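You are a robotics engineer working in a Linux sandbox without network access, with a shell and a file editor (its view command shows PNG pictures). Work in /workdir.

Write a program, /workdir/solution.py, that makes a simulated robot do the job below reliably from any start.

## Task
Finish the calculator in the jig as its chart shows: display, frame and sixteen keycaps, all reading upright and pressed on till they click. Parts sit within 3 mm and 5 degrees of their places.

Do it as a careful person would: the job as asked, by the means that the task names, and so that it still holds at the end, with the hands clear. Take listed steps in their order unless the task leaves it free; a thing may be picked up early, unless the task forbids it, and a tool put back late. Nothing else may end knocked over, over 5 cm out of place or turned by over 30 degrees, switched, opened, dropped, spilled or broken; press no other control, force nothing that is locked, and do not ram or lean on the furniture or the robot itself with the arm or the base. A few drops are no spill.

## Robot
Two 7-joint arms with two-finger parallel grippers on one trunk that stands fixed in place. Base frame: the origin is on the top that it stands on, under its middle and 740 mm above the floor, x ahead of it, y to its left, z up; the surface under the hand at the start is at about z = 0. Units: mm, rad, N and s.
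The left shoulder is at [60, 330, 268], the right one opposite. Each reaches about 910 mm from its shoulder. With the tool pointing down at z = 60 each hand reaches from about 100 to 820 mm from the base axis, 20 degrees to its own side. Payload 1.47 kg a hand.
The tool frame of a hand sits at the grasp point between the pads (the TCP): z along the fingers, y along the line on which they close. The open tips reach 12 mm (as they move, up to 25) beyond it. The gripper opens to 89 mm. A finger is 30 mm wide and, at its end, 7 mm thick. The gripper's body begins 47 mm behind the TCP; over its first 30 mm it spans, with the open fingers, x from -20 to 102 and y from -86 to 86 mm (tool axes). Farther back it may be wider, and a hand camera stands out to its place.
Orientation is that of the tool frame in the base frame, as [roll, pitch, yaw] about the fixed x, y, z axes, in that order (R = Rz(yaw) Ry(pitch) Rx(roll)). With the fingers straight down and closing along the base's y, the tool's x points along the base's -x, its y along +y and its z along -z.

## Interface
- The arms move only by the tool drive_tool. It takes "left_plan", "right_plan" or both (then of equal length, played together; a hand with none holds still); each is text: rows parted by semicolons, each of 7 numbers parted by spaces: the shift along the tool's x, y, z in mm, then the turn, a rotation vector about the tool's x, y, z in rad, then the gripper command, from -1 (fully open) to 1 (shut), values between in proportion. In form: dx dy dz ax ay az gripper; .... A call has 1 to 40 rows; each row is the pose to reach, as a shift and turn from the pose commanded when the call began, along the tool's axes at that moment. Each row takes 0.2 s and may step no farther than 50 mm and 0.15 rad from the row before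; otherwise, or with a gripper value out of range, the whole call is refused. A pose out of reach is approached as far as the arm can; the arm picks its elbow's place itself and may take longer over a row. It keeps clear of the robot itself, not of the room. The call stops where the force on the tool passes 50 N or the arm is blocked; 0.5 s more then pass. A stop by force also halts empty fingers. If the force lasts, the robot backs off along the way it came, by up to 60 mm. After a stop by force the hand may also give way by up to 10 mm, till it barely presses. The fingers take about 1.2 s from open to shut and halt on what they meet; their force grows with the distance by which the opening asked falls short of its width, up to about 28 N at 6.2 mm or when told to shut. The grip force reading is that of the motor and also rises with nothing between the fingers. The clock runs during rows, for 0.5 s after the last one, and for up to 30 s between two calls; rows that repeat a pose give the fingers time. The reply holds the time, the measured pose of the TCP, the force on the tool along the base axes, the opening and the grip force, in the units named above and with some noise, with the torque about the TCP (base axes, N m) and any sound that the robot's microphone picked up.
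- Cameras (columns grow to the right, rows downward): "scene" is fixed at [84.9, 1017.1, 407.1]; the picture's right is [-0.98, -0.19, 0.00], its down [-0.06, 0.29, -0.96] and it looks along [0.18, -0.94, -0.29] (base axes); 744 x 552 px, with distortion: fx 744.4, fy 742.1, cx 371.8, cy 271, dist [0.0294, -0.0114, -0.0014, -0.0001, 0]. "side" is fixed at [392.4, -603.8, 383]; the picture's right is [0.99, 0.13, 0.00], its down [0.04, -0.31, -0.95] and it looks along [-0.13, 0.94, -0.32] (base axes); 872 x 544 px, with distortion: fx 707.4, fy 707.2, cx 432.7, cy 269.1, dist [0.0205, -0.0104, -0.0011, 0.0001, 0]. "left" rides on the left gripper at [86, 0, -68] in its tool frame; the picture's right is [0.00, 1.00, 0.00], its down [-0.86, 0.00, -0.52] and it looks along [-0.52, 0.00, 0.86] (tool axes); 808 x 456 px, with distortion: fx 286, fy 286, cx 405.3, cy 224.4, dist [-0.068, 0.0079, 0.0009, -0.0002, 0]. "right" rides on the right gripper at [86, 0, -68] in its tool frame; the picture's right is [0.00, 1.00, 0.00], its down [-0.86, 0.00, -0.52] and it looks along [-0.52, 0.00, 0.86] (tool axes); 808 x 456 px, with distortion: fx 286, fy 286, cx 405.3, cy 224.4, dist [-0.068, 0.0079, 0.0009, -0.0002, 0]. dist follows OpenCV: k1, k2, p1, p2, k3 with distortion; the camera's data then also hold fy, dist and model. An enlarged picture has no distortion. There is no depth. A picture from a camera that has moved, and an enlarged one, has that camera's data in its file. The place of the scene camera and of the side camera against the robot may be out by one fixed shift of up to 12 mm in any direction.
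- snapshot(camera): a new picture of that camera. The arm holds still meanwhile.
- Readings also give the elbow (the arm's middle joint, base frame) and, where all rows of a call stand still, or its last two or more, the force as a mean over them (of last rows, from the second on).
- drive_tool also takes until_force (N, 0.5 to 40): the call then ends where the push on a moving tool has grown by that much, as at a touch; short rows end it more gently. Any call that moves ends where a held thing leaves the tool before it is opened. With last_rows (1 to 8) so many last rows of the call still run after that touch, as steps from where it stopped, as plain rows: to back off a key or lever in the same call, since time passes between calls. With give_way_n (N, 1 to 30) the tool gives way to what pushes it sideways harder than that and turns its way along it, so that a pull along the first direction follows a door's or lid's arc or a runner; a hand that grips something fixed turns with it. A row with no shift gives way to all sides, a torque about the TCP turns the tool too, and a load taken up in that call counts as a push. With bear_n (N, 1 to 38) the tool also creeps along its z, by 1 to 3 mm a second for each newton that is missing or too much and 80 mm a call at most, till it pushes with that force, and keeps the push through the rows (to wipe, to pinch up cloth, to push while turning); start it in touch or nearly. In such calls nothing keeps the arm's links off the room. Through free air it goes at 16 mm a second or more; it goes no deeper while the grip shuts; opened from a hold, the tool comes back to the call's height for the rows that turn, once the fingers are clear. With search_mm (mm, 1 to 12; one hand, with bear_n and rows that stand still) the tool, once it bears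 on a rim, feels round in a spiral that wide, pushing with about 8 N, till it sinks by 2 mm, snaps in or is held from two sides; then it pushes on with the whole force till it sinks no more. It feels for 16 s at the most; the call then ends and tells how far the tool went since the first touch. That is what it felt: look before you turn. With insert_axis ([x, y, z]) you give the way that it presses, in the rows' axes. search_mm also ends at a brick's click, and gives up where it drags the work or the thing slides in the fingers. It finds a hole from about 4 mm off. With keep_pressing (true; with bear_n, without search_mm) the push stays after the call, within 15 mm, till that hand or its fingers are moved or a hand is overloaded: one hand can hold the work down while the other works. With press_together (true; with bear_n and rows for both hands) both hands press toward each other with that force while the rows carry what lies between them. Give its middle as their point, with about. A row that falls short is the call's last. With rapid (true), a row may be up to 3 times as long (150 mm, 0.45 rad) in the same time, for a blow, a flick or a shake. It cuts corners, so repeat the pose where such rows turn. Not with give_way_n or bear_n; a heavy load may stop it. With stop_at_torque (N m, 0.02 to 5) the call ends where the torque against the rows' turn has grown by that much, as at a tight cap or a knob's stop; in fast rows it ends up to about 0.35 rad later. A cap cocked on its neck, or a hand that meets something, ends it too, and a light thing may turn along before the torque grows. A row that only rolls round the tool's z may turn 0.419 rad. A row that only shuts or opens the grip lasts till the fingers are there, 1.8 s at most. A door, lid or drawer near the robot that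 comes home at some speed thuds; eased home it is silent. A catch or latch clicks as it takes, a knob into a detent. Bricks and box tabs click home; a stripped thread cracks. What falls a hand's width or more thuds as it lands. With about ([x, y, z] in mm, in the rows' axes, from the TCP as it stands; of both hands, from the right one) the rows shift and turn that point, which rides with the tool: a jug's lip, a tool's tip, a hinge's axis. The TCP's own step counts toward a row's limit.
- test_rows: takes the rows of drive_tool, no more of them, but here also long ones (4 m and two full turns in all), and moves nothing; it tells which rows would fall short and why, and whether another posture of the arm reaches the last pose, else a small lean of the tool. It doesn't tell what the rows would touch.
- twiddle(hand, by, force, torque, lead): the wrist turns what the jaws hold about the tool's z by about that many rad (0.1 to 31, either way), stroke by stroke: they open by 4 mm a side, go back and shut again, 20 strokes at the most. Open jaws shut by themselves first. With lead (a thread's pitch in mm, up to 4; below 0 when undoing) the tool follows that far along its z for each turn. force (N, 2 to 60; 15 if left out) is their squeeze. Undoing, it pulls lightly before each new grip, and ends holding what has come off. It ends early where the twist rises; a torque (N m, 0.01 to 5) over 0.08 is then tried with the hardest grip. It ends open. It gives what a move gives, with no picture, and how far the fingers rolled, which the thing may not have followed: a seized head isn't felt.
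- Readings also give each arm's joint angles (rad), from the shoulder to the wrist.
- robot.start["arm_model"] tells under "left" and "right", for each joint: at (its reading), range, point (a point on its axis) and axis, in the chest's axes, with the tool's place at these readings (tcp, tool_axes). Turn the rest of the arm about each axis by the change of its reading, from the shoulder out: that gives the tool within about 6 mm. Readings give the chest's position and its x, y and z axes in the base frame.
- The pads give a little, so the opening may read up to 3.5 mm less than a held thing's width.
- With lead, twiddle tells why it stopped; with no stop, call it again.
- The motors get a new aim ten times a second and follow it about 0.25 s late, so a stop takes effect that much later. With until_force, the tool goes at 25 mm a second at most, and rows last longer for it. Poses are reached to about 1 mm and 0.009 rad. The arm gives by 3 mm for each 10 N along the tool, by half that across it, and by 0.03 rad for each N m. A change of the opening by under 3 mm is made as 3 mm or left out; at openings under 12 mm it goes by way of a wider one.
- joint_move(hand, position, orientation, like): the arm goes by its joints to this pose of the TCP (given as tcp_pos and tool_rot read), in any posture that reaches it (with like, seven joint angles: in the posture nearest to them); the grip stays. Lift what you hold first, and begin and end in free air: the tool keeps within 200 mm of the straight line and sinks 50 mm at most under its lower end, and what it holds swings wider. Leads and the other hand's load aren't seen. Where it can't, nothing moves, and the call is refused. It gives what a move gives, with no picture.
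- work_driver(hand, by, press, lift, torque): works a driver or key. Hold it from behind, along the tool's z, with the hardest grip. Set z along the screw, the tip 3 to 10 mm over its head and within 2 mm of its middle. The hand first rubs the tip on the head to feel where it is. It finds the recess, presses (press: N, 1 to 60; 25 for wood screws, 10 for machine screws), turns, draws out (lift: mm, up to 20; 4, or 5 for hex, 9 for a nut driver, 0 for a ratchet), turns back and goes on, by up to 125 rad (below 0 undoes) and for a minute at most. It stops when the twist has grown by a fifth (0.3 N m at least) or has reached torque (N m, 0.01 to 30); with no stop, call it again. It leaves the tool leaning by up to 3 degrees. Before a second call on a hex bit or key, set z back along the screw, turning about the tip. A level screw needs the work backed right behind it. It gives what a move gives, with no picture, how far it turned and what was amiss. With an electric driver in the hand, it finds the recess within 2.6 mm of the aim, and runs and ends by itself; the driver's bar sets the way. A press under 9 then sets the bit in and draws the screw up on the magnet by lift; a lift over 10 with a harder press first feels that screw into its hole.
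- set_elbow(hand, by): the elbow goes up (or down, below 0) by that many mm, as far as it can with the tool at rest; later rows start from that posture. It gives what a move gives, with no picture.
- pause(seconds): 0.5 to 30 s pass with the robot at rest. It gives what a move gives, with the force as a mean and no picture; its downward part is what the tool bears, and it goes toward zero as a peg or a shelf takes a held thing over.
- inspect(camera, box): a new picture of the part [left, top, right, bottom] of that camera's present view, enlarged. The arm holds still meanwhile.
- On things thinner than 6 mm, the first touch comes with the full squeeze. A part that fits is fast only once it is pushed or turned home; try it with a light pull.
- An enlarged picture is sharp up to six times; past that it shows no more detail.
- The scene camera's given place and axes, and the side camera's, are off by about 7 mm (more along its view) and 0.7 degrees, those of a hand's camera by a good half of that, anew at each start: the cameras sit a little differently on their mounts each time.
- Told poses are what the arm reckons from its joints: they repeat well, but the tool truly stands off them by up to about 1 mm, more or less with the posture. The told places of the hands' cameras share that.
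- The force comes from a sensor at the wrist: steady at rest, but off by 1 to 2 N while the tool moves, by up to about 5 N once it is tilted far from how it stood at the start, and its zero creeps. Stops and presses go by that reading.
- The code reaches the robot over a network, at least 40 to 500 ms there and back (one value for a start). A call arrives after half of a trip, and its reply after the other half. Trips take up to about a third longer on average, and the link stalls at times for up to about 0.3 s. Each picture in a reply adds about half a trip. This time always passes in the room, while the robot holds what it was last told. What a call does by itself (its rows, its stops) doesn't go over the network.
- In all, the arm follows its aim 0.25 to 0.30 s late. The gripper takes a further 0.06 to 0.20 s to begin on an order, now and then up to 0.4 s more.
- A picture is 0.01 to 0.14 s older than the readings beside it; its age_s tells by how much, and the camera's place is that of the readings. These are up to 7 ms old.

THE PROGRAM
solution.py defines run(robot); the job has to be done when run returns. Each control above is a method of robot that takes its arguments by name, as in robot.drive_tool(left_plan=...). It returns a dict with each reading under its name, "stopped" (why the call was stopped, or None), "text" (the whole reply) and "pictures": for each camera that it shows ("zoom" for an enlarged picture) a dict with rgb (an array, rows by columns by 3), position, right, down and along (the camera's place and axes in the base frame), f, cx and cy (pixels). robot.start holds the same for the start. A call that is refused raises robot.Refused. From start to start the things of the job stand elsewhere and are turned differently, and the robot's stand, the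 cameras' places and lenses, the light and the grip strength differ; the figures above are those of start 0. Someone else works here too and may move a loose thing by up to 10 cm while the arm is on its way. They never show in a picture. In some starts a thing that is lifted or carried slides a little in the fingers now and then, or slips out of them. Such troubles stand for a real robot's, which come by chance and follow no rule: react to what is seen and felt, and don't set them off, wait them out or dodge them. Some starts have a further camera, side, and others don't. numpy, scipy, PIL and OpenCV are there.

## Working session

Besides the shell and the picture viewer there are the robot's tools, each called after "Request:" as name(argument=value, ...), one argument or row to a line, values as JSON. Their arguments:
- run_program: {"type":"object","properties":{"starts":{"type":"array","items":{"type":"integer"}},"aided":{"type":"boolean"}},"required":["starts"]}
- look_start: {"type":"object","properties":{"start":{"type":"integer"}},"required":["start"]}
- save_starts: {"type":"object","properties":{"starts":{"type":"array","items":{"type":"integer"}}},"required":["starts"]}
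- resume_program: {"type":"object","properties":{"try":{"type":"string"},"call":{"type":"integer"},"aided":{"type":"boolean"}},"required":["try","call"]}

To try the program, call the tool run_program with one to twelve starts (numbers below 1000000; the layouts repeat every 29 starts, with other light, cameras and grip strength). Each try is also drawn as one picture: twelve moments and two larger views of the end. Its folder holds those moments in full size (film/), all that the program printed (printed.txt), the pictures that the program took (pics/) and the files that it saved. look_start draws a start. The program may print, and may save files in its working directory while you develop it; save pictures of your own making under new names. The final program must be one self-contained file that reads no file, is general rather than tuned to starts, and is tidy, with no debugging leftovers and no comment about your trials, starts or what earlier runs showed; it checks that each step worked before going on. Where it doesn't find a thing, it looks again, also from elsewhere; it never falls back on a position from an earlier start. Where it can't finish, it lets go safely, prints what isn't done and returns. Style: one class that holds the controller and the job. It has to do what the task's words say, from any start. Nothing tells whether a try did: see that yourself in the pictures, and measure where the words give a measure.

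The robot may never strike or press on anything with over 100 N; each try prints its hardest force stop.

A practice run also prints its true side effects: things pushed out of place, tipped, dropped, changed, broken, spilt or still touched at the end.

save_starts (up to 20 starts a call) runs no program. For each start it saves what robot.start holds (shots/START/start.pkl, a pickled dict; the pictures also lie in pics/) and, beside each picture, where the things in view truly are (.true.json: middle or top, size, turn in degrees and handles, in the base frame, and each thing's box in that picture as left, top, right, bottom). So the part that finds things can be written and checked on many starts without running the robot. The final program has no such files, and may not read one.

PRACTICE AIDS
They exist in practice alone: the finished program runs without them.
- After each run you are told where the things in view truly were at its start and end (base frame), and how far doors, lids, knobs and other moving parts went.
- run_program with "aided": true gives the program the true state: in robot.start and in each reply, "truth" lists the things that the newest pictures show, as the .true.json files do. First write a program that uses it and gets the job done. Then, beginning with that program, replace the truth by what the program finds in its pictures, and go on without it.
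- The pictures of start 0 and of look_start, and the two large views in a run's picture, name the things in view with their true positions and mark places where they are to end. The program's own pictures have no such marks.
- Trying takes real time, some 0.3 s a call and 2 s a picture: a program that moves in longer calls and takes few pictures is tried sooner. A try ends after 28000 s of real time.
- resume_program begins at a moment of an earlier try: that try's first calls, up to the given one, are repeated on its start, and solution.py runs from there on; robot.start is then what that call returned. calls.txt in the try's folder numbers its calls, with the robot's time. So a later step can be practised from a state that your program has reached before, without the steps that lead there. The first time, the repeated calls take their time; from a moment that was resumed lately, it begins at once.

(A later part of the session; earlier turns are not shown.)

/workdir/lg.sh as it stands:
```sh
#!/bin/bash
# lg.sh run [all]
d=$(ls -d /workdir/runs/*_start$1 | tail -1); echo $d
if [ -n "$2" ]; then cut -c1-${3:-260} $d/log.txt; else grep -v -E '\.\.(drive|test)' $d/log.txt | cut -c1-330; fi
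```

```bash
cd /workdir; ./lg.sh 219 all 260 | head -24; ./lg.sh 219 | tail -3
```

```text
/workdir/runs/038_start219
q [2.866, 1.166, -2.061, 2.998, 1.035, 1.223, 1.424] [-176.8, 215.1, 406.0] <[243.7 207.4  85.5] h1.57 p-0.00>
  388      ..drive 20  <[247.9 205.1 250. ] h-0.59 p-0.00> F [-0.2, -0.2, -0.1] w 22.0 q [ 2.7  1.3 -2.5  2.6  0.6  1.7 -0.8] elb 399.0 
  388 joint_move <[247.9 205.1 250. ] h-0.59 p-0.00> [ 2.7  1.3 -2.5  2.6  0.6  1.7 -0.8] -> [ 0.6 -0.9 -0.   2.7 -0.   1.4  0. ] [247.0, 205.5, 249.9] 4.1s None 22.0 []
  392    5 plan_direct - -> None 
           ..test <[ 87.3 254.7  32.9] h-1.40 p-0.50> left hand would fall short: row 17 (row 17: the arm would meet the robot's body; short by 7.0 mm and 0.0 rad; no clear posture reaches the last pose from here)
           ..test <[ 87.9 251.6  30.9] h-1.40 p-0.65> left hand would fall short: row 18 (row 18: the arm would meet the robot's body; short by 4.0 mm and 0.0 rad; no clear posture reaches the last pose from here)
  392   20 plan_rescue - -> G(- w19.0 [-0.96  0.   23.24] r-0.48/0.0) 
  409      ..drive 16  <[ 94.6 228.2  67.2] h-1.39 p-0.50> F [-0.8, -0.2, 0.6] w 26.0 q [ 1.1 -0.6  0.3  3.   0.1  1.2 -0.2] elb 539.0 
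  410      ..drive 1  <[ 91.1 239.6  49.3] h-1.40 p-0.50> F [-0.5, 0.1, 0.7] w 26.0 q [ 1.1 -0.6  0.3  3.1  0.1  1.1 -0.2] elb 543.1 
  411      ..drive 4 {'until_force': 6} <[ 91.1 239.2  49.4] h-1.40 p-0.50> F [-0.4, 0.0, 0.4] w 26.0 q [ 1.1 -0.6  0.3  3.1  0.1  1.1 -0.2] elb 543.1 
  412   24 move_elbow -40 -> None -0.81
  413      ..drive 4 {'until_force': 6} <[ 91.3 239.1  49.5] h-1.40 p-0.50> F [-0.8, -0.1, 0.4] w 26.0 q [ 1.9 -0.7 -0.8  3.1 -0.5  1.2  0.3] elb 518.2 
  414   25 move_elbow -60 -> None -0.85
  415      ..drive 4 {'until_force': 6} <[ 91.3 239.1  49.5] h-1.40 p-0.50> F [-0.5, -0.2, 0.4] w 26.0 q [ 2.  -0.7 -0.8  3.1 -0.6  1.2  0.3] elb 514.0 
  416   26 move_elbow 200 -> None -0.48
  417      ..drive 4 {'until_force': 6} <[ 91.2 239.1  49.4] h-1.40 p-0.50> F [-0.6, -0.2, 0.4] w 26.0 q [ 1.7 -0.6 -0.5  3.1 -0.3  1.1  0.2] elb 538.0 
  418      ..drive 2  <[ 91.2 239.1  49.4] h-1.40 p-0.50> F [-0.5, -0.1, 0.5] w 26.0 q [ 1.7 -0.6 -0.5  3.1 -0.3  1.1  0.2] elb 538.0 
  419      ..drive 3  <[ 93.6 223.3  79.6] h-1.40 p-0.50> F [-0.7, 0.0, 0.4] w 26.0 q [ 1.7 -0.6 -0.4  3.  -0.3  1.2  0.2] elb 531.1 
  419   27 pick G(- w19.0 [-0.96  0.   23.24] r-0.48/0.0) False -> False 
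  424      ..drive 23  <[228.4 179.2 125. ] h-2.32 p0.00> F [0.0, -0.3, 0.1] w 88.8 q [ 1.5 -1.  -0.8  2.9 -0.7  1.2 -1. ] elb 444.9 
  427      ..drive 8  <[229.5 182.4 149.6] h-3.12 p-0.00> F [-0.1, -0.1, 0.3] w 88.8 q [ 1.6 -1.2 -0.8  2.9 -0.8  1.4 -1.7] elb 400.9 
  430      ..drive 15  <[229.4 182.  150.1] h-1.52 p-0.00> F [-0.3, 0.1, 0.0] w 88.8 q [ 1.3 -1.  -0.6  2.9 -0.5  1.2 -0.4] elb 467.3 
  434      ..drive 15  <[228.9 181.6 149.5] h0.08 p0.00> F [0.1, -0.1, 0.2] w 88.8 q [ 0.9 -0.9 -0.2  2.9 -0.2  1.1  1. ] elb 494.0 
  507   89 bear_down 12 0.1 -> None (array([244.5, 177.2,  56.5]), 14)
  509   90 press_home -> True 
  509   90 install - -> True 
```

```bash
cd /workdir && ls dev && wc -l dev/vision.py dev/job.py && cat mk.sh && cat dev/job.py
```

```text
boxes.py
collect.py
data.py
endmont.py
final_v6.py
fitglyph.py
job.py
job_v1.py
job_v2.py
job_v3.py
job_v4.py
job_v5.py
job_v6.py
longcases.py
means.npy
strays.py
t_box.py
t_box2.py
t_false.py
t_false2.py
t_glare.py
t_glare2.py
t_glare3.py
t_long.py
t_rescue.py
t_stem.py
t_survey.py
trace.py
vision.py
vision_v1.py
vision_v2.py
vision_v3.py
vision_v4.py
vision_v5.py
vision_v6.py
x_collect.py
x_drop.py
x_hint.py
x_long.py
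x_map.py
x_pop.py
x_reach.py
x_state.py
x_stray.py
  601 dev/vision.py
  704 dev/job.py
 1305 total
#!/bin/bash
cd /workdir; cat dev/vision.py dev/job.py dev/trace.py "$@" > solution.py; python3 -c "import solution"


class Assembler:
    """Controls the robot and builds the calculator."""

    def __init__(self, robot):
        self.robot = robot
        self.state = dict(robot.start)
        self.hand = "left"
        self.opening = 88.9
        self.mount = np.zeros(6)
        self.balance = np.ones(3)
        self.lens = None
        self.perch = None
        self.perches = []
        self.board = None
        self.chart = None
        self.loose = {}
        self.missed = {}
        self.failed = []
        self.seated = {}
        self.held = None
        self.clicks = 0
        self.tries = 0

    # Moving

    def tool(self):
        rotation = Rotation.from_euler("xyz", self.state[self.hand + "_tool_rot"]).as_matrix()
        return rigid(self.state[self.hand + "_tcp_pos"], rotation)

    def push(self):
        """The upward force on the tool."""
        return self.state[self.hand + "_ft_force"][2]

    def bearing(self, position):
        x, y = np.asarray(position)[:2] - ARM_AXIS[self.hand]
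        return np.arctan2(y, x)

    def twist(self, pose):
        """How far the camera is turned from pointing away from the arm's axis."""
        return wrap(yaw_of(pose) - self.bearing(pose[:3, 3]))

    def plan_text(self, changes):
        grip = np.clip(1 - self.opening / 44.45, -1, 1)
        rows = (" ".join(f"{value:.4f}" for value in (*change, grip)) for change in changes)
        return {self.hand + "_plan": "; ".join(rows)}

    def changes_to(self, poses):
        back = np.linalg.inv(self.tool())
        changes, before = [], np.zeros(3)
        for pose in poses:
            shift, turn = np.split(change_of(back @ pose), 2)
            other = turn * (1 - 2 * PI / max(np.linalg.norm(turn), 1e-6))
            before = min((turn, other), key=lambda vector: np.linalg.norm(vector - before))
            changes.append(np.r_[shift, before])
        return changes

    def drive(self, changes, **options):
        """Runs rows, and notes catches that take or give and a lost part; tells whether they ran to their end."""
        way = carry(self.tool(), np.array(changes)[:, :3])
        self.state.update(self.robot.drive_tool(**self.plan_text(changes), **options))
        heard = self.state["text"].partition("heard:")[2].partition("\n")[0]
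        self.clicks += heard.count("snap") - heard.count("pop")
        if self.held and ("left the tool" in (self.state["stopped"] or "") or self.state[self.hand + "_width"] < 9):
            row = np.linalg.norm(way - self.tool()[:3, 3], axis=1).argmin()
            self.missed[self.held.name] = way[max(row - 1, 0)]
            print("Slipped from the fingers:", self.held.name)
            self.held = None
            return False
        return not self.state["stopped"]

    def set_opening(self, opening):
        rows = 2 + int(abs(opening - self.state[self.hand + "_width"]) / 14)
        self.opening = opening
        self.drive([np.zeros(6)] * rows)

    def move_elbow(self, by):
        self.state.update(self.robot.set_elbow(hand=self.hand, by=by))

    def short_of(self, goal):
        change = self.changes_to([goal])[0]
        return max(np.linalg.norm(change[:3]), 150 * np.linalg.norm(change[3:]))

    def glide(self, goal, step=30.0, **options):
        """Goes straight to a pose nearby, shifting the elbow if the arm falls short; tells whether it got there."""
        for by in (0, -40, -60, 200):
            if by:
                self.move_elbow(by)
            if not self.drive(self.changes_to(between(self.tool(), goal, step))[:40], **options):
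                return False
            if self.short_of(goal) < 3.5 or self.push() > 6:
                break
        return self.short_of(goal) < 3.5

    def follow(self, way):
        """Goes through the poses; tells whether the last one was reached."""
        poses = [pose for start, goal in zip([self.tool()] + way, way) for pose in between(start, goal, 42)]
        for first in range(0, len(poses), 22):
            leg = poses[first:first + 22]
            if not self.drive(self.changes_to(leg + leg[-1:])):
                return False
            if self.short_of(leg[-1]) > 5 and not (self.short_of(leg[-1]) < 50 and self.glide(leg[-1], 15)):
                return False
        return True

    def open_ground(self, position):
        """The nearest place where the hand can turn clear of the chart, the bracket and its own arm."""
        x, y, z = position
        if z < 200 and self.chart is not None:
            x = min(x, self.chart[0, 3] - 100)
        x = max(x, min(200, 400 - abs(y)))
        out = np.array([x, y]) - ARM_AXIS[self.hand]
        return np.r_[ARM_AXIS[self.hand] + out * max(1, 225 / np.linalg.norm(out)), z]

    def route(self, goal):
        """Poses that lead out to open ground, turn the upright hand there, pass over the jig and end at the goal."""
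        start = self.tool()
        wrist = self.state[self.hand + "_joint angles"][6] * np.sign(ARM_AXIS[self.hand][1])
        twists, leans = [self.twist(start), self.twist(goal)], np.arcsin([start[2, 0], 0, 0, goal[2, 0]])
        if abs(twists[0]) > MOST_TWIST:
            twists[0] = wrist + wrap(twists[0] - wrist)
        out, back = self.open_ground(start[:3, 3]), self.open_ground(goal[:3, 3])
        places = np.vstack([np.linspace(start[:3, 3], out, 40), [out] * 20,
                            [self.open_ground(place) for place in np.linspace(out, back, 200)],
                            [back] * 20, np.linspace(back, goal[:3, 3], 40)])
        pitch = np.interp(range(len(places)), (40, 60, 260, 280), leans)
        heading = np.interp(range(len(places)), (60, 260), twists) + np.unwrap([self.bearing(at) for at in places])
        if self.board is not None:
            lowest = min(start[2, 3], goal[2, 3]) if self.held else places[:, 2]
            places[1:-1, 2] = np.maximum(lowest, self.safe_height(places) + 35 * abs(leans).max())[1:-1]
        effort = np.maximum(np.linalg.norm(np.diff(places, axis=0), axis=1) / (26 if self.held else 36),
                            np.hypot(np.diff(heading), np.diff(pitch)) / 0.115)
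        effort = np.r_[0, np.cumsum(effort + 1e-6)]
        marks = np.linspace(0, effort[-1], int(effort[-1]) + 2)[1:-1]
        way = np.array([np.interp(marks, effort, column) for column in (*places.T, heading, pitch)]).T
        return [tool_pose(row[:3], *row[3:]) for row in way] + [goal]

    def off_jig(self, places):
        """How far outside the jig's outline places lie; 0 over it."""
        spots = carry(np.linalg.inv(self.board), places)
        return np.linalg.norm((spots - np.clip(spots, *JIG))[..., :2], axis=-1)

    def safe_height(self, places):
        """The lowest height of the tool at which it and its load pass over the loose parts and the jig."""
        reach = 65 if self.held and self.held.name not in KEYPAD else 30
        hang = carry(self.held.pose, part_points(self.held.name))[:, 2].max() if self.held else 0
        tallest = max([13] + [pose[2, 3] + abs(pose[2, 1]) * SIZE[name][1] / 2 for name, pose in self.loose.items()])
        return max(hang, 31) + 9 + np.maximum(np.interp(self.off_jig(places), (reach, reach + 30), (40, 13)), tallest)

    def travel(self, goal):
        return self.follow(self.route(goal))

    def straighten_arm(self):
        """Brings an elbow that has drifted down or round the shoulder back up, where the arm has most reach."""
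        place = self.open_ground((*self.tool()[:2, 3], 250))
        heading = self.bearing(place)
        if abs(self.state[self.hand + "_joint angles"][2]) > 1.2:
            self.travel(tool_pose(place, heading))
            with suppress(self.robot.Refused):
                self.state.update(self.robot.joint_move(
                    hand=self.hand, position=place.tolist(), orientation=[PI, 0, heading],
                    like=[-heading, -0.5, 0, 2.4, 0, 1.4, 0]))
        if self.state[self.hand + "_elbow"][2] < 480:
            self.move_elbow(300)

    def can_follow(self, poses):
        every = len(poses) // 30 + 1
        changes = self.changes_to(poses)
        reply = self.robot.test_rows(**self.plan_text(changes[every - 1:-3:every] + changes[-3:]))
        return "fall short" not in reply["text"]

    # Looking

    def view_of(self, picture):
        """A picture of the hand's camera as a view, with the tool's pose at that moment."""
        view = camera_view(picture, self.mount, self.balance)
        self.perches.append(change_of(np.linalg.inv(self.tool()) @ view.pose @ np.linalg.inv(offset(self.mount))))
        self.perch = offset(np.mean(self.perches, axis=0)) @ offset(self.mount)
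        view.tool = view.pose @ np.linalg.inv(self.perch)
        return view

    def wide_view(self):
        self.lens = self.view_of(self.robot.snapshot(camera=self.hand)["pictures"][self.hand])
        return self.lens

    def close_view(self, points, margin=6):
        """An enlarged view that takes in the points."""
        lens = SimpleNamespace(**{**vars(self.lens), "pose": self.tool() @ self.perch})
        pixels, size = project(lens, points.reshape(-1, 3)), np.array(lens.rgb.shape[1::-1])
        middle = (pixels.min(0) + pixels.max(0)) / 2
        half = np.maximum(np.ptp(pixels, axis=0) / 2 + margin, (68, 38))
        low = np.clip(middle - half, 0, size - 40)
        box = [int(v) for v in (*low, *np.clip(middle + half, low + 39, size - 1))]
        return self.view_of(self.robot.inspect(camera=self.hand, box=box)["pictures"]["zoom"])

    def find_keypad(self, view, low, high):
        for pose in scan(view, PATTERNS["keypad"], low, high, STEMS[0, 2], np.radians(range(-40, 41, 4)), 2, 0.6):
            score, pose = fit(view, PATTERNS["keypad"], pose)
            if score > 0.7:
                return level(*pose[:2, 3], 0, yaw_of(pose))
        return None

    def find_board(self):
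        """Parks the right arm, then looks along the table for the keypad's stems."""
        self.hand = "right"
        self.glide(rigid((0, 0, max(0, 330 - self.tool()[2, 3]))) @ self.tool())
        self.travel(tool_pose((300, -480, 340), 0.5))
        self.hand = "left"
        self.glide(rigid((0, 0, max(0, 300 - self.tool()[2, 3]))) @ self.tool())
        for y in (400, 170, 630, 280, 510, -60):
            self.travel(tool_pose((330, y, 300), PI / 2))
            view = self.wide_view()
            self.board = self.find_keypad(view, (180, y - 180), (480, y + 100))
            if self.board is not None:
                return
        raise RuntimeError("the calculator board was not found")

    def calibrate(self):
        """Measures the board and the camera's seat together from views of the stems from all round."""
        middle = self.board[:3, 3]
        outward = self.bearing(middle)
        sights = []
        for twist, height, aside in ((2.3, 130, 0), (1.4, 160, -50), (0.2, 200, -130), (0, 130, 0),
                                     (-0.2, 200, 130), (-1.4, 160, 50), (-2.3, 130, 0)):
            if not self.travel(tool_pose(middle + spin(z=outward) @ (0, aside, height), outward + twist)):
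                continue
            view = self.close_view(carry(self.board, STEMS), 36)
            seen = self.find_keypad(view, middle[:2] - 25, middle[:2] + 25)
            if seen is None:
                continue
            spots = [stem_spot(view, stem) for stem in carry(seen, STEMS)]
            shown = [index for index, spot in enumerate(spots) if spot is not None]
            sights.append((view, STEMS[shown], project(view, np.reshape([spots[index] for index in shown], (-1, 3)))))
            plate = np.median(colours(view, carry(seen, plane((-60, -60), (75, 60), 3, 21))), axis=(0, 1))
            if len(sights) == 1:
                balance = plate.mean() / plate
        if len(sights) < 4:
            raise RuntimeError("the stems could not be measured")

        def misses(guess):
            board, seat = level(guess[0], guess[1], 0, guess[2]), offset(guess[3:])
            return np.concatenate([
                (project(SimpleNamespace(**{**vars(view), "pose": view.pose @ seat}), carry(board, stems))
                 - pixels).ravel() for view, stems, pixels in sights])

        best = least_squares(misses, np.r_[middle[:2], yaw_of(self.board), np.zeros(6)], loss="soft_l1").x
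        self.board, self.mount, self.balance = level(best[0], best[1], 0, best[2]), best[3:], balance

    def find_chart(self):
        """Finds the foot of the leaning chart; unseen, it is taken to stand right behind the jig."""
        self.chart = self.board @ level(200, 0, 0)
        low, high = self.chart[:2, 3] - (10, 90), self.chart[:2, 3] + (60, 90)
        yaws = yaw_of(self.board) + np.radians(np.arange(-9, 9.1, 0.75))
        for place in ((160, 0, 300), (120, -40, 340), (120, 40, 260)):
            self.travel(tool_pose(carry(self.board, place), yaw_of(self.board)))
            view = self.wide_view()
            for pose in scan(view, PATTERNS["chart"], low, high, 0, yaws, 2, 0.65):
                self.chart = fit(view, PATTERNS["chart"], pose)[1]
                return

    def note(self, found):
        """Keeps the poses of parts that were seen lying on the table."""
        for name, pose in found.items():
            if name not in self.seated and self.off_jig(pose[:3, 3]) > 0:
                self.loose[name] = pose

    def survey(self, side):
        """Looks over the whole work area in strips, with the camera to one side of the hand."""
        near, far = 10, self.board[0, 3] + 300
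        middle = (near + far) / 2
        for y in self.board[1, 3] + (-220, 0, 220):
            if not self.travel(tool_pose((310, y + 25 * side, 235), side * PI / 2)):
                continue
            view = self.wide_view()
            for name in {"display", "frame"} - set(self.seated):
                self.note(read_long_part(view, name, (near, y - 140), (far, y + 140)))
            for ranges in product(((near, middle), (middle, far)), ((y - 115, y), (y, y + 115))):
                low, high = np.transpose(ranges)
                self.note(read_keys(self.close_view(plane(low - 10, high + 10, 10, 13)), low, high))

    def look_all_round(self, name, spot):
        """Looks from four sides for a part near a spot, however it has come to lie."""
        reach = 75 if name in KEYPAD else 100
        low, high = spot[:2] - reach, spot[:2] + reach
< truncated lines 336-469 >
...:
            return -np.inf
        above = backed_off(tool)
        way = [tool_pose(place, self.twist(above) + self.bearing(place), np.arcsin(above[2, 0]))
               for place in np.linspace(above[:3, 3], self.open_ground(above[:3, 3]), 4)[1:3]]
        return min(clearance(there, blocks),
                   clearance(np.vstack([carry(pose, points) for pose in (above, *way)]), blocks[:2]))

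    def suits_seat(self, grasp, margin):
        """Whether the hand would stand nearly upright at the seat, its fingers a margin off the fitted parts."""
        tool = self.seat(grasp.name) @ np.linalg.inv(grasp.pose)
        fitted = [part_block(name, self.seat(name)) for name in self.seated]
        return (abs(tool[2, 0]) < 0.3 and abs(self.twist(tool)) < MOST_TWIST - 0.05 * margin
                and clearance(carry(tool, finger_points(round(grasp.width))), fitted) > margin)

    def reaches(self, tool, margin=0):
        """Whether the arm gets to a pose of the tool from above, and a margin nearer to its own axis."""
        inward = rigid(spin(z=self.bearing(tool[:3, 3])) @ (-margin, 0, 0))
        return self.can_follow(self.route(backed_off(tool)) + [tool, inward @ tool])

    def by_cost(self, options, pose):
        """The grasps of (cost, grasp) options, the cheapest first; each failure at a like place adds to the cost."""
        def total(option):
            tool = pose @ np.linalg.inv(option[1].pose)
            changes = [change_of(np.linalg.inv(tool) @ failed) for failed in self.failed]
            return option[0] + sum(6 for c in changes if np.linalg.norm(c[:3]) < 15 and np.linalg.norm(c[3:]) < 0.12)

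        return [grasp for _, grasp in sorted(options, key=total)]

    def plan_direct(self, name):
        """A grasp that suits both where the part lies on the table and its seat, or None."""
        pose, seat, blocks = self.loose[name], self.seat(name), self.obstacles(name)
        options = []
        for quarter, pitch, slide in product(range(4) if name in KEYPAD else (1, 3), (0, -0.2, 0.2), (0, -5, 5)):
            grasp = make_grasp(name, np.eye(4), quarter * PI / 2, pitch, slide, 7.5 - 12 * abs(pitch), 11)
            room = self.room_for(grasp, pose, blocks)
            if room > 1.5 and self.suits_seat(grasp, 1.5):
                twist = abs(self.twist(pose @ np.linalg.inv(grasp.pose)))
                cost = 40 * abs(pitch) + abs(slide) + 2 * (1 - quarter % 2) + 0.3 * twist
                options.append((cost + 1.5 * max(0, 8 - room), grasp))
        for grasp in self.by_cost(options, pose):
            back = np.linalg.inv(grasp.pose)
            if self.reaches(pose @ back, 8) and self.reaches(seat @ back):
                return grasp
        return None

    def plan_rescue(self, name):
        """A grasp that gets a part out of a tight place, or a fallen one back toward upright; or None."""
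        pose, blocks = self.loose[name], self.obstacles(name)
        flat, key = lies_flat(name, pose), name in KEYPAD
        faces = [upper_face(name, pose, eased) for eased in ((0,) if flat else (0, 0.5))]
        slides, gaps = ((0, -6, 6, -10, 10), (7,)) if key else ((0, -15, 15, -30, 30), (11, 6))
        bites = (7.5, 4.5, 2) if key else (7.5, 4.5, 2, 0.5)
        options = []
        for face, turn, pitch in product(faces, np.arange(0, 2 * PI, PI / 12 if key and flat else PI / 2),
                                         (0, -0.2, 0.2, -0.35, 0.35, -0.5, 0.5, -0.65, 0.65)):
            rated = []
            for slide, bite, gap in product(slides, bites, gaps):
                grasp = make_grasp(name, face, turn, pitch, slide, bite, gap)
                lean = np.arccos(np.clip(-pose[2, :3] @ grasp.pose[2, :3], -1, 1))
                skew, area = np.arccos(min(abs(grasp.pose[1, :3]).max(), 1)), pad_area(grasp)
                if grasp.opening < 70 and lean < 0.8 and area > 30:
                    room = self.room_for(grasp, pose, blocks)
                    cost = (10 * lean + 0.4 * abs(slide) + 14 * skew - 0.4 * gap + max(0, 100 - area) / 8
                            + 16 * max(0, release_lean(grasp)[1] - 0.3) + max(0, 4 - room) + 8 * max(0, 1.5 - room))
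                    if room > (1 if flat else -2.5):
                        rated.append((cost, grasp))
            options += sorted(rated, key=lambda option: option[0])[:1]
        grasps = self.by_cost(options, pose)
        for margin, count in ((8, 40), (0, 200)):
            for grasp in grasps[:count]:
                if self.reaches(pose @ np.linalg.inv(grasp.pose), margin):
                    return grasp
        return None

    def plan_shove(self, name):
        """A pose with the shut fingertips on a part beside the jig, and a shift toward open table; or None."""
        pose, blocks = self.loose[name], self.obstacles(name)
        if self.off_jig(pose[:3, 3]) == 0:
            return None
        points, face = carry(pose, part_points(name)), upper_face(name, pose, 0)
        shift = max((spin(z=yaw) @ (30, 0, 0) for yaw in np.arange(0, 2 * PI, PI / 8)), key=lambda tried: (
            min(25, clearance(points + tried, blocks[:5])) + 0.3 * clearance(points + tried, blocks)))
        for pitch, quarter in product((0, -0.35, 0.35, -0.65, 0.65), (1, 3, 0, 2)):
            tips = make_grasp(name, face, quarter * PI / 2, pitch, 15 * np.sign(pitch), -15 * abs(np.sin(pitch)), 0)
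            tips.width = tips.opening = 0
            tool = pose @ np.linalg.inv(tips.pose)
            if self.room_for(tips, pose, blocks) > 0 and self.reaches(tool):
                return tool, shift
        return None

    def plan_release(self):
        """A pose for the held part on open table, as nearly upright as the hand can lean; else where it came from."""
        grasp, here, blocks = self.held, self.tool(), self.obstacles(None)
        lean = release_lean(grasp)[0]
        load = np.vstack([hand_points(round(grasp.opening)), carry(grasp.pose, part_points(grasp.name))])
        lean = rigid((*-middle_of(grasp.name, lean @ grasp.pose)[:2], 2 - carry(lean, load)[:, 2].min())) @ lean
        spots = plane((200, self.board[1, 3] - 230), (self.chart[0, 3] - 100, self.board[1, 3] + 230), 15)
        spots = [spot for spot in spots.reshape(-1, 3) if np.linalg.norm(spot[:2] - ARM_AXIS[self.hand]) > 240]
        enough = SIZE[grasp.name][1] / 2 + 40
        spots.sort(key=lambda spot: np.linalg.norm(spot - here[:3, 3])
                   + 30 * max(0, enough - clearance(spot[None] + 8 * UP, blocks)))
        twists = sorted((-2, -1.4, -0.7, 0, 0.7, 1.4, 2), key=lambda twist: abs(twist - self.twist(here)))
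        for spot, twist in product(spots[:40], twists):
            tool = level(*spot, self.bearing(spot) + twist) @ lean
            if self.room_for(grasp, tool @ grasp.pose, blocks) > 3 and self.reaches(tool):
                return tool @ grasp.pose
        return grasp.origin

    # Handling

    def pick(self, grasp, measured):
        """Takes a loose part up with the grasp; tells whether it is in the fingers."""
        name, back = grasp.name, np.linalg.inv(grasp.pose)
        self.missed[name] = self.loose[name][:3, 3]
        self.failed.append(self.loose[name] @ back)
        self.opening = grasp.opening
        if not self.travel(backed_off(self.loose[name] @ back)):
            return False
        if lies_flat(name, self.loose[name]) and not self.look_closely(grasp):
            return False
        pose = grasp.origin = self.loose.pop(name)
        tool = pose @ back
        self.glide(backed_off(tool, 14))
        idle = self.push()
        if self.glide(tool, 5, until_force=6) or not measured and self.short_of(tool) < 8:
            self.set_opening(0)
            if self.state[self.hand + "_width"] > 9 and (not measured or self.look_at_grip(grasp, pose)):
                self.held = grasp
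                if self.comes_free(idle) and self.glide(backed_off(self.tool(), 18), 8):
                    self.failed.pop()
                    return True
        self.let_go(grasp.opening)
        return False

    def comes_free(self, idle):
        """Lifts the held part a little; if the calculator's weight comes along, sets it back down."""
        start = self.tool()
        self.drive(self.changes_to([backed_off(start, 5)] * 4))
        if idle - self.push() < 1.4:
            return True
        self.glide(start, 2)
        return False

    def let_go(self, opening):
        self.held = None
        self.set_opening(opening)
        self.glide(backed_off(self.tool(), 30), 12)

    def set_aside(self):
        """Puts the held part down on the table."""
        grasp, pose = self.held, self.plan_release()
        tool = pose @ np.linalg.inv(grasp.pose)
        if self.travel(backed_off(tool, 24)) and self.glide(rigid(6 * UP) @ tool):
            self.glide(rigid(-4 * UP) @ tool, 2, until_force=3)
        if self.held:
            self.missed[grasp.name] = self.tool()[:3, 3]
            if grasp.name in KEYPAD and (grasp.looks or release_lean(grasp)[1] < 0.1):
                self.loose[grasp.name] = level(*pose[:2, 3], SIZE[grasp.name][2], yaw_of(pose))
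            elif grasp.name not in KEYPAD and abs(pose[2, 1]) > 0.99:
                self.loose[grasp.name] = self.tool() @ grasp.pose
        self.let_go(grasp.opening)

    def shove(self, name):
        """Slides a part that no grasp suits toward open table; tells whether there was a way to try it."""
        plan = self.plan_shove(name)
        self.missed[name] = self.loose.pop(name)[:3, 3]
        if plan:
            tool, shift = plan
            self.opening = 0
            if self.travel(backed_off(tool)) and self.glide(backed_off(tool, 5), 10):
                self.bear_down(6, self.push(), np.linspace(0 * shift, shift, 9)[1:])
            self.glide(backed_off(self.tool(), 30), 12)
        return bool(plan)

    def bear_down(self, force, idle, shifts=(), **options):
        """Presses straight down, keeps the push through any shifts sideways, then takes it off again."""
        down = self.tool()[:3, :3].T @ -UP
        rows = [np.zeros(6)] * 3 + self.changes_to([rigid(shift) @ self.tool() for shift in shifts])
        self.drive(rows, bear_n=force, insert_axis=[float(v) for v in down], **options)
        if self.push() - idle > 2:
            self.drive(self.changes_to([rigid(0.3 * (self.push() - idle) * UP) @ self.tool()]))

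    def press_on_top(self, name, tool):
        """Presses a part that sits on its seat with the fingertips; tells whether it clicked or lies at its level."""
        clicks, opening = self.clicks, SIZE[name][0] - 14
        tips = carry(tool, finger_points(opening))
        touch = rigid(self.seat(name)[:3, 3] - tips[tips[:, 2] < tips[:, 2].min() + 0.5].mean(0)) @ tool
        self.set_opening(opening)
        if not self.glide(rigid(8 * UP) @ touch, 10):
            return False
        self.bear_down(32, self.push())
        home = self.clicks > clicks or abs(self.tool()[2, 3] - touch[2, 3]) < 1.5
        self.glide(backed_off(self.tool(), 24), 12)
        return home

    def press_home(self):
        """Carries the held part to its seat, presses it on and lets go; tells whether it is home."""
        grasp, clicks = self.held, self.clicks
        rim = 11 if grasp.name == "frame" else 6
        for attempt, search in enumerate((0, 0, 0, 3, 4)):
            hover = rigid(28 * UP) @ self.seat(grasp.name) @ np.linalg.inv(grasp.pose)
            if not (self.held and (self.glide(hover, 8) if attempt else self.travel(hover))):
                return False
            tool = self.take_aim()
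            if tool is None:
                continue
            idle = self.push()
            if not (self.suits_seat(grasp, 0.5) and self.glide(rigid((rim + 3) * UP) @ tool, 10)):
                self.glide(hover, 8)
                return False
            self.bear_down(12, idle)
            if search and self.clicks <= clicks and self.tool()[2, 3] - tool[2, 3] > 3.3:
                self.bear_down(12, idle, search_mm=search)
            sunk = self.held and np.linalg.norm(self.tool()[:3, 3] - tool[:3, 3]) < 3.3
            if sunk and self.clicks <= clicks:
                self.bear_down(28, idle)
            if sunk or self.clicks > clicks or not self.comes_free(idle):
                self.missed[grasp.name] = tool[:3, 3]
                self.let_go(grasp.width + (3 if grasp.name in KEYPAD else 8))
                if self.clicks > clicks or self.press_on_top(grasp.name, tool):
                    self.seated[grasp.name] = tool
                return grasp.name in self.seated
            self.glide(rigid(8 * UP) @ self.tool(), 5)
        return False

    def press_slack_parts(self):
        """While fewer catches were heard to hold than parts were fitted, presses those parts again, the last first."""
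        for name, tool in reversed(self.seated.items()):
            if self.clicks < len(self.seated) and self.travel(backed_off(tool, 28)):
                self.press_on_top(name, tool)

    def install(self, name):
        """Gets one part onto its seat; tells whether it is home."""
        for _ in range(10):
            self.tries += 1
            if self.tries > MOST_TRIES:
                raise RuntimeError("too many tries have failed")
            if not self.locate(name):
                return False
            self.straighten_arm()
            direct = lies_flat(name, self.loose[name]) and self.plan_direct(name)
            grasp = direct or self.plan_rescue(name)
            if grasp is None:
                if not self.shove(name):
                    return False
            elif self.pick(grasp, bool(direct)) and direct and self.press_home():
                return True
            if self.held:
                self.set_aside()
        return False

    def build(self):
        self.find_board()
        self.calibrate()
        self.find_chart()
        self.survey(-1)
        for name in ("display", "frame"):
            if not (self.install(name) or self.install(name)):
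                raise RuntimeError(f"the {name} could not be fitted")
            self.press_slack_parts()
        for key in KEYPAD * 2:
            if key not in self.seated:
                self.install(key)
        self.press_slack_parts()

    def run(self):
        try:
            self.build()
        except (RuntimeError, self.robot.Refused) as error:
            print("Stopped:", error)
        if self.held:
            self.set_aside()
        seen = self.seen_in_place()
        self.glide(rigid(max(0, 220 - self.tool()[2, 3]) * UP) @ self.tool())
        undone = [name for name in SIZE if name not in seen]
        if undone:
            print("Not fitted:", " ".join(undone))
        if self.clicks < len(self.seated):
            print("Parts not heard to click:", len(self.seated) - self.clicks)
        elif not undone:
            print("The calculator is finished.")


def run(robot):
    Assembler(robot).run()
```

```bash
cd /workdir && sed -n 330,472p dev/job.py; cat dev/trace.py; cat sm.sh ev.sh lg.sh
```

```text
        spot, reach = planned[:2, 3], 32 if name in KEYPAD else 50
        if name in KEYPAD:
            view = self.close_view(plane(spot - 40, spot + 40, 10, 13))
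        else:
            view = self.close_view(carry(planned, part_points(name)), 30)
        self.note(read_parts(view, name, spot - reach, spot + reach))
        if name not in self.loose:
            return False
        if name == "frame" and self.loose[name][:3, 0] @ planned[:3, 0] < 0:
            self.loose[name] = self.loose[name] @ level(0, 0, 0, PI)
        pose = self.loose[name]
        grasp.looks = None if name == "frame" else likeness(name, view, pose)
        change = change_of(np.linalg.inv(planned) @ pose)
        return (np.linalg.norm(change[:3]) < 6 and np.linalg.norm(change[3:]) < 0.1
                and self.room_for(grasp, pose, self.obstacles(name)) > 0)

    def look_at_grip(self, grasp, pose):
        """Measures the gripped part while it still lies on the table; tells whether it is as planned."""
        view = self.close_view(carry(pose, part_points(grasp.name)), 22)
        pat = grasp.looks or looks_of(grasp.name, view, pose)
        shifts = plane((-3, -1.8), (3, 1.8), 0.6).reshape(-1, 3) @ spin(z=yaw_of(view.tool)).T
        pose = max((rigid(shift) @ pose for shift in shifts), key=lambda tried: match(view, pat, tried))
        score, pose = fit(view, pat, pose)
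        grasp.pose = np.linalg.inv(view.tool) @ pose
        grasp.looks = grasp.looks and likeness(grasp.name, view, pose)
        return score > 0.7

    def look_at_held(self, view):
        """Measures how far the held part has slid or swung between the pads; tells whether it shows there."""
        grasp = self.held
        tool, middle, swing = view.tool, grasp.pose[:3, 3], 3 + int(abs(grasp.pose[1, 1]) > 0.7)
        pat = grasp.looks or looks_of(grasp.name, view, tool @ grasp.pose)
        for least, depths, tilts in ((0.78, (0,), (0,)), (0.7, (-4, 0, 4, 8), np.arange(-0.45, 0.46, 0.15))):
            tries = [tool @ rigid(middle + (slide, 0, depth), spin(y=tilt)) @ rigid(-middle) @ grasp.pose
                     for slide in np.arange(-12, 12.1, 0.6) for depth in depths for tilt in tilts]
            pose = max(tries, key=lambda tried: match(view, pat, tried))
            for _ in range(2):
                score, pose = fit(view, grasp.looks or looks_of(grasp.name, view, pose), pose, (0, 1, 2, swing))
            if score > least:
                grasp.pose = np.linalg.inv(tool) @ pose
                return True
        return False

    def take_aim(self):
        """From above the seat: the tool's pose that has the held part home, or None if it or the stems are unseen."""
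        name = self.held.name
        stems = carry(self.board, STEMS[[KEYPAD.index(name)] if name in KEYPAD else range(4)])
        view = self.close_view(np.vstack([carry(self.tool() @ self.held.pose, part_points(name)), stems]), 26)
        shifts = [spot - stem for stem in stems if (spot := stem_spot(view, stem)) is not None]
        if not (self.look_at_held(view) and shifts):
            return None
        return rigid(np.median(shifts, axis=0)) @ self.seat(name) @ np.linalg.inv(self.held.pose)

    def seen_in_place(self):
        """The fitted parts that show at their seats, print upright, from one side or another."""
        seen = set()
        for twist in (1.6, 0, -1.6):
            if len(seen) < len(self.seated) and self.travel(
                    tool_pose(carry(self.board, (30, 0, 190)), self.bearing(self.board[:3, 3]) + twist)):
                view = self.close_view(carry(self.board, box_points(*JIG, 50)), 12)
                for name in set(self.seated) - seen:
                    seat = self.seat(name)
                    score, pose = fit(view, looks_of(name, view, seat), seat)
                    change = change_of(np.linalg.inv(seat) @ pose)
                    if score > 0.6 and np.linalg.norm(change[:3]) < 3 and abs(change[5]) < np.radians(5):
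                        seen.add(name)
        return seen

    # Planning

    def seat(self, name):
        return self.board @ level(*SEAT[name])

    def obstacles(self, without):
        leaning = self.chart @ rigid((0, 0, 0), spin(y=PI / 6))
        return [block(np.eye(4), *BRACKET),
                block(leaning, (-5, -CHART_HALF_WIDTH - 10, -20), (200, CHART_HALF_WIDTH + 10, 320)),
                block(self.board, *JIG),
                block(self.board, (-52, -50, 0), (52, 50, 25)),
                block(self.board, *NEXT_BENCH),
                *(block(self.board @ rigid(stem), (-3, -3, -5), (3, 3, 3)) for stem in STEMS),
                *(part_block(name, pose) for name, pose in self.loose.items() if name != without),
                *(part_block(name, self.seat(name)) for name in self.seated)]

    def room_for(self, grasp, part_pose, blocks):
        """The hand's least clearance at a part, open and shut, and on its last stretch from open ground."""
        tool = part_pose @ np.linalg.inv(grasp.pose)
        points = hand_points(round(grasp.opening))
        there = carry(tool, np.vstack([points, finger_points(round(grasp.width))]))
        if abs(self.twist(tool)) > MOST_TWIST or there[:, 2].min() < 1:
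            return -np.inf
        above = backed_off(tool)
        way = [tool_pose(place, self.twist(above) + self.bearing(place), np.arcsin(above[2, 0]))
               for place in np.linspace(above[:3, 3], self.open_ground(above[:3, 3]), 4)[1:3]]
        return min(clearance(there, blocks),
                   clearance(np.vstack([carry(pose, points) for pose in (above, *way)]), blocks[:2]))

    def suits_seat(self, grasp, margin):
        """Whether the hand would stand nearly upright at the seat, its fingers a margin off the fitted parts."""
        tool = self.seat(grasp.name) @ np.linalg.inv(grasp.pose)
        fitted = [part_block(name, self.seat(name)) for name in self.seated]
        return (abs(tool[2, 0]) < 0.3 and abs(self.twist(tool)) < MOST_TWIST - 0.05 * margin
                and clearance(carry(tool, finger_points(round(grasp.width))), fitted) > margin)

    def reaches(self, tool, margin=0):
        """Whether the arm gets to a pose of the tool from above, and a margin nearer to its own axis."""
        inward = rigid(spin(z=self.bearing(tool[:3, 3])) @ (-margin, 0, 0))
        return self.can_follow(self.route(backed_off(tool)) + [tool, inward @ tool])

    def by_cost(self, options, pose):
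        """The grasps of (cost, grasp) options, the cheapest first; each failure at a like place adds to the cost."""
        def total(option):
            tool = pose @ np.linalg.inv(option[1].pose)
            changes = [change_of(np.linalg.inv(tool) @ failed) for failed in self.failed]
            return option[0] + sum(6 for c in changes if np.linalg.norm(c[:3]) < 15 and np.linalg.norm(c[3:]) < 0.12)

        return [grasp for _, grasp in sorted(options, key=total)]

    def plan_direct(self, name):
        """A grasp that suits both where the part lies on the table and its seat, or None."""
        pose, seat, blocks = self.loose[name], self.seat(name), self.obstacles(name)
        options = []
        for quarter, pitch, slide in product(range(4) if name in KEYPAD else (1, 3), (0, -0.2, 0.2), (0, -5, 5)):
            grasp = make_grasp(name, np.eye(4), quarter * PI / 2, pitch, slide, 7.5 - 12 * abs(pitch), 11)
            room = self.room_for(grasp, pose, blocks)
            if room > 1.5 and self.suits_seat(grasp, 1.5):
                twist = abs(self.twist(pose @ np.linalg.inv(grasp.pose)))
                cost = 40 * abs(pitch) + abs(slide) + 2 * (1 - quarter % 2) + 0.3 * twist
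                options.append((cost + 1.5 * max(0, 8 - room), grasp))
        for grasp in self.by_cost(options, pose):
            back = np.linalg.inv(grasp.pose)
            if self.reaches(pose @ back, 8) and self.reaches(seat @ back):
                return grasp
        return None

    def plan_rescue(self, name):
        """A grasp that gets a part out of a tight place, or a fallen one back toward upright; or None."""
        pose, blocks = self.loose[name], self.obstacles(name)
        flat, key = lies_flat(name, pose), name in KEYPAD
        faces = [upper_face(name, pose, eased) for eased in ((0,) if flat else (0, 0.5))]
        slides, gaps = ((0, -6, 6, -10, 10), (7,)) if key else ((0, -15, 15, -30, 30), (11, 6))
        bites = (7.5, 4.5, 2) if key else (7.5, 4.5, 2, 0.5)
        options = []


import time as _t, functools as _f, traceback as _tb
np.set_printoptions(suppress=True, linewidth=200)
def _fmt(v):
    if isinstance(v,np.ndarray) and v.shape==(4,4): return '<%s h%.2f p%.2f>'%(v[:3,3].round(1),yaw_of(v),np.arcsin(v[2,0]))
    if isinstance(v,SimpleNamespace) and hasattr(v,'opening'): return 'G(%s w%.1f %s r%s)'%(v.name,v.width,v.pose[:3,3].round(2),'%.2f/%.1f'%(v.pose[0,2],np.degrees(wrap(4*yaw_of(v.pose))/4)))
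    if isinstance(v,tuple): return ' '.join(map(_fmt,v))
    if isinstance(v,np.ndarray) and v.ndim>1: return str(v[-1].round(1))
    if isinstance(v,np.ndarray): return str(v.round(1))
    if isinstance(v,dict): return str({k:round(float(x[0]),2) for k,x in v.items()})
    if isinstance(v,float): return '%.1f'%v
    return str(v)[:80]
_T0=_t.time(); _N=[0]; _SC=[0]; _SH=[]
_fit=fit
def fit(*a,**k):
    r=_fit(*a,**k); _SC.append(r[0]); return r
_ss=stem_spot
def stem_spot(view,point):
    r=_ss(view,point); _SH.append(None if r is None else (r-point)[:2].round(1).tolist()); return r
_sip=Assembler.seen_in_place
def _sipp(s):
    n=len(_SC); r=_sip(s); print('   check 0 all',round(min(_SC[n:]+[1]),2),len(_SC)-n); return r
Assembler.seen_in_place=_sipp
def _hook(name,after=None):
    f=getattr(Assembler,name,None)
    if f is None: return
    @_f.wraps(f)
    def g(self,*a,**k):
        r=f(self,*a,**k)
        print('%5.0f %4.0f'%(self.state['time_s'],_t.time()-_T0),name,*[_fmt(x) for x in a if not (isinstance(x,SimpleNamespace) and hasattr(x,'rgb'))],'->',_fmt(r),after(self) if after else '')
        return r
    setattr(Assembler,name,g)
for _n in 'shove plan_shove comes_free install plan_direct plan_rescue plan_release pick set_aside survey press_home press_on_top'.split(): _hook(_n)
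_NAMES=dict(zip(KEYPAD,'seven eight nine divide four five six times one two three minus clear zero equals plus'.split()),display='display module',frame='display frame')
_TR=[None]
_cp=Assembler.close_view
def _cpp(self,*a,**k):
    rob=self.robot
    class P:
        def inspect(s,**k): o=rob.inspect(**k); _TR[0]=o.get('truth'); return o
    self.robot=P()
    try: return _cp(self,*a,**k)
    finally: self.robot=rob
Assembler.close_view=_cpp
def _true(s,held=None):
    held=held or s.held
    if not _TR[0] or not held: return ''
    for t in _TR[0]:
        if t['name'].startswith(_NAMES[held.name]):
            c=carry(np.linalg.inv(s.tool()),t['centre']); e=carry(held.pose,(0,0,-SIZE[held.name][2]/2))
            return 'true %s err %s %s'%(c.round(1),(e-c).round(1),'tilt %s'%t.get('tilt'))
    return ''
_hook('look_at_held',lambda s:'%s %.3f %s'%(_fmt(s.held),_SC[-1],_true(s)))
_lg=Assembler.look_at_grip
def _lgg(self,g,p):
    r=_lg(self,g,p); print('%5.0f      grip'%self.state['time_s'],r,_fmt(g),'%.3f'%_SC[-1],_true(self,g)); return r
Assembler.look_at_grip=_lgg
_hook('take_aim',lambda s:_SH[-1] or 'NO STEM')
_hook('move_elbow',lambda s:np.round(s.state['left_joint angles'],2)[2])
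def _tt(name):
    for t in _TR[0] or []:
        if t['name'].startswith(_NAMES[name]): return 'true %s tilt %s'%(t['centre'],t.get('tilt'))
    return ''
_la=Assembler.look_all_round
def _laa(s,name,spot):
    _la(s,name,spot); p=s.loose.get(name)
    print('%5.0f %4.0f all_round'%(s.state['time_s'],_t.time()-_T0),name,spot.round(),'->',None if p is None else (middle_of(name,p).round(1),'tilt %.0f'%np.degrees(np.arccos(min(1,p[2,2])))),_tt(name))
Assembler.look_all_round=_laa
_fb=find_box
def find_box(views,name,spots):
    r=_fb(views,name,spots); print('           box',name,round(r[0],2),r[1][:3,3].round(1)); return r
_hook('calibrate',lambda s:(s.board[:2,3].round(2),round(yaw_of(s.board),4),s.mount.round(3)))
_hook('find_chart',lambda s:((np.linalg.inv(s.board)@s.chart)[:2,3].round(1),round(yaw_of(s.chart),3)))
_hook('bear_down',lambda s:(s.tool()[:3,3].round(1),s.clicks))
_drive=Assembler.drive
def _d(self,ch,**o):
    if _t.time()-_T0>1500: raise SystemError('dev time limit')
    r=_drive(self,ch,**o); h=self.hand
    ex=[l for l in self.state['text'].split('\n') if not l.startswith(('left','right','chest','time_s'))]
    if self.state['stopped']: print('%5.0f      STOPPED'%self.state['time_s'],_fmt(self.tool()),self.state['stopped'][:110])
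    print('%5.0f      ..drive'%self.state['time_s'],len(ch),o or '',_fmt(self.tool()),'F',self.state[h+'_ft_force'],'w',self.state[h+'_width'],'q',np.round(self.state[h+'_joint angles'],1),'elb',self.state[h+'_elbow'][2],ex or '')
    return r
Assembler.drive=_d
_sa=Assembler.straighten_arm
def _saa(s):
    rob=s.robot
    class P:
        def __getattr__(_,n): return getattr(rob,n)
        def joint_move(_,**k):
            q=np.round(s.state['left_joint angles'],1); t=s.state['time_s']
            try: o=rob.joint_move(**k)
            except rob.Refused as e: print('%5.0f joint_move REFUSED'%t,q,e); raise
            print('%5.0f joint_move'%t,_fmt(s.tool()),q,'->',np.round(o['left_joint angles'],1),o['left_tcp_pos'],'%.1fs'%(o['time_s']-t),o['stopped'],o['left_width'],[l for l in o['text'].split('\n') if not l.startswith(('left','right','chest','time_s'))]); return o
    s.robot=P()
    try: _sa(s)
    finally: s.robot=rob
Assembler.straighten_arm=_saa
_cf=Assembler.can_follow
def _c(self,poses):
    rob=self.robot; out=[]
    class P:
        def test_rows(s,**k): o=rob.test_rows(**k); out.append(o['text']); return o
    self.robot=P()
    try: r=_cf(self,poses)
    finally: self.robot=rob
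    if not r: print('           ..test',_fmt(poses[-1]),out[0].replace('\n',' ')[:260])
    return r
Assembler.can_follow=_c
_run=run
def run(robot):
    import sys,builtins
    log=open('log.txt','w'); pr=builtins.print
    def p2(*a,**k): pr(*a,file=log,flush=True)
    builtins.print=p2
    try: _run(robot)
    except Exception: print(_tb.format_exc()); raise
#!/bin/bash
# sm.sh run : one line per start
for d in /workdir/runs/$1_start*; do l=$d/log.txt; echo "${d##*_} | $(tail -1 $l) | picks failed $(grep -c ' pick .*-> False' $l) drops $(grep -c 'STOPPED.*left the tool' $l) press failed $(grep -c 'press_home -> False' $l) on_top $(grep -c press_on_top $l) box $(grep -c ' box ' $l) surveys $(grep -c ' survey ' $l) elbow $(grep -c 'move_elbow 200' $l) | $(grep check $l | awk '{print $4,$5}')"; done
#!/bin/bash
# ev.sh start... : only the unusual events
for s in "$@"; do d=$(ls -d /workdir/runs/*_start$s | tail -1); echo "== $d"
python3 - $d/log.txt <<'P'
import sys,re
L=[l.rstrip() for l in open(sys.argv[1]) if '..drive' not in l and '..test' not in l]
blk=[];n=0
def show(x): print(re.sub(r'array|np.float64|stopped in |\(left hand\)|-> None(?= \()|G(?=\()| true \[[^\]]*\] err','',re.sub(r'\s+',' ',x))[:150])
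chk={}
for l in L:
    if 'check' in l:
        w=l.split(); chk[w[2]]=(float(w[3]),l); continue
    blk.append(l)
    if ' survey -1' in l and n==0:
        n=1; [show(x) for x in blk[2:-1]]; blk=[]
    elif ' install ' in l:
        t='\n'.join(blk); odd=re.search('False|STOPPED|rescue|None$|move_elbow -|NO STEM|round|survey|set_aside|search|on_top',t,re.M) and not ('frame' in l and t.count('False')==1 and len(blk)<12 and 'STOPPED' not in t)
        if odd: [show(x) for x in blk if not re.search(r'plan_direct.*G\(.*r-?0.00|pick.*-> True|press_home -> True|grip True|look_at_held -> True|plan_release -> <|take_aim -> <.*p-?0.0|set_aside|move_elbow 300|comes_free.*True',x)]
        blk=[]
if chk: print('worst check',min(chk.values())[1])
for x in blk: show(x)
P
done
#!/bin/bash
# lg.sh run [all]
d=$(ls -d /workdir/runs/*_start$1 | tail -1); echo $d
if [ -n "$2" ]; then cut -c1-${3:-260} $d/log.txt; else grep -v -E '\.\.(drive|test)' $d/log.txt | cut -c1-330; fi
```

```bash
cd /workdir && ./mk.sh && tail -3 solution.py && ls runs | tail -5
```

```text
    builtins.print=p2
    try: _run(robot)
    except Exception: print(_tb.format_exc()); raise
036_start219
036_start45
036_start74
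037_start219
038_start219
```

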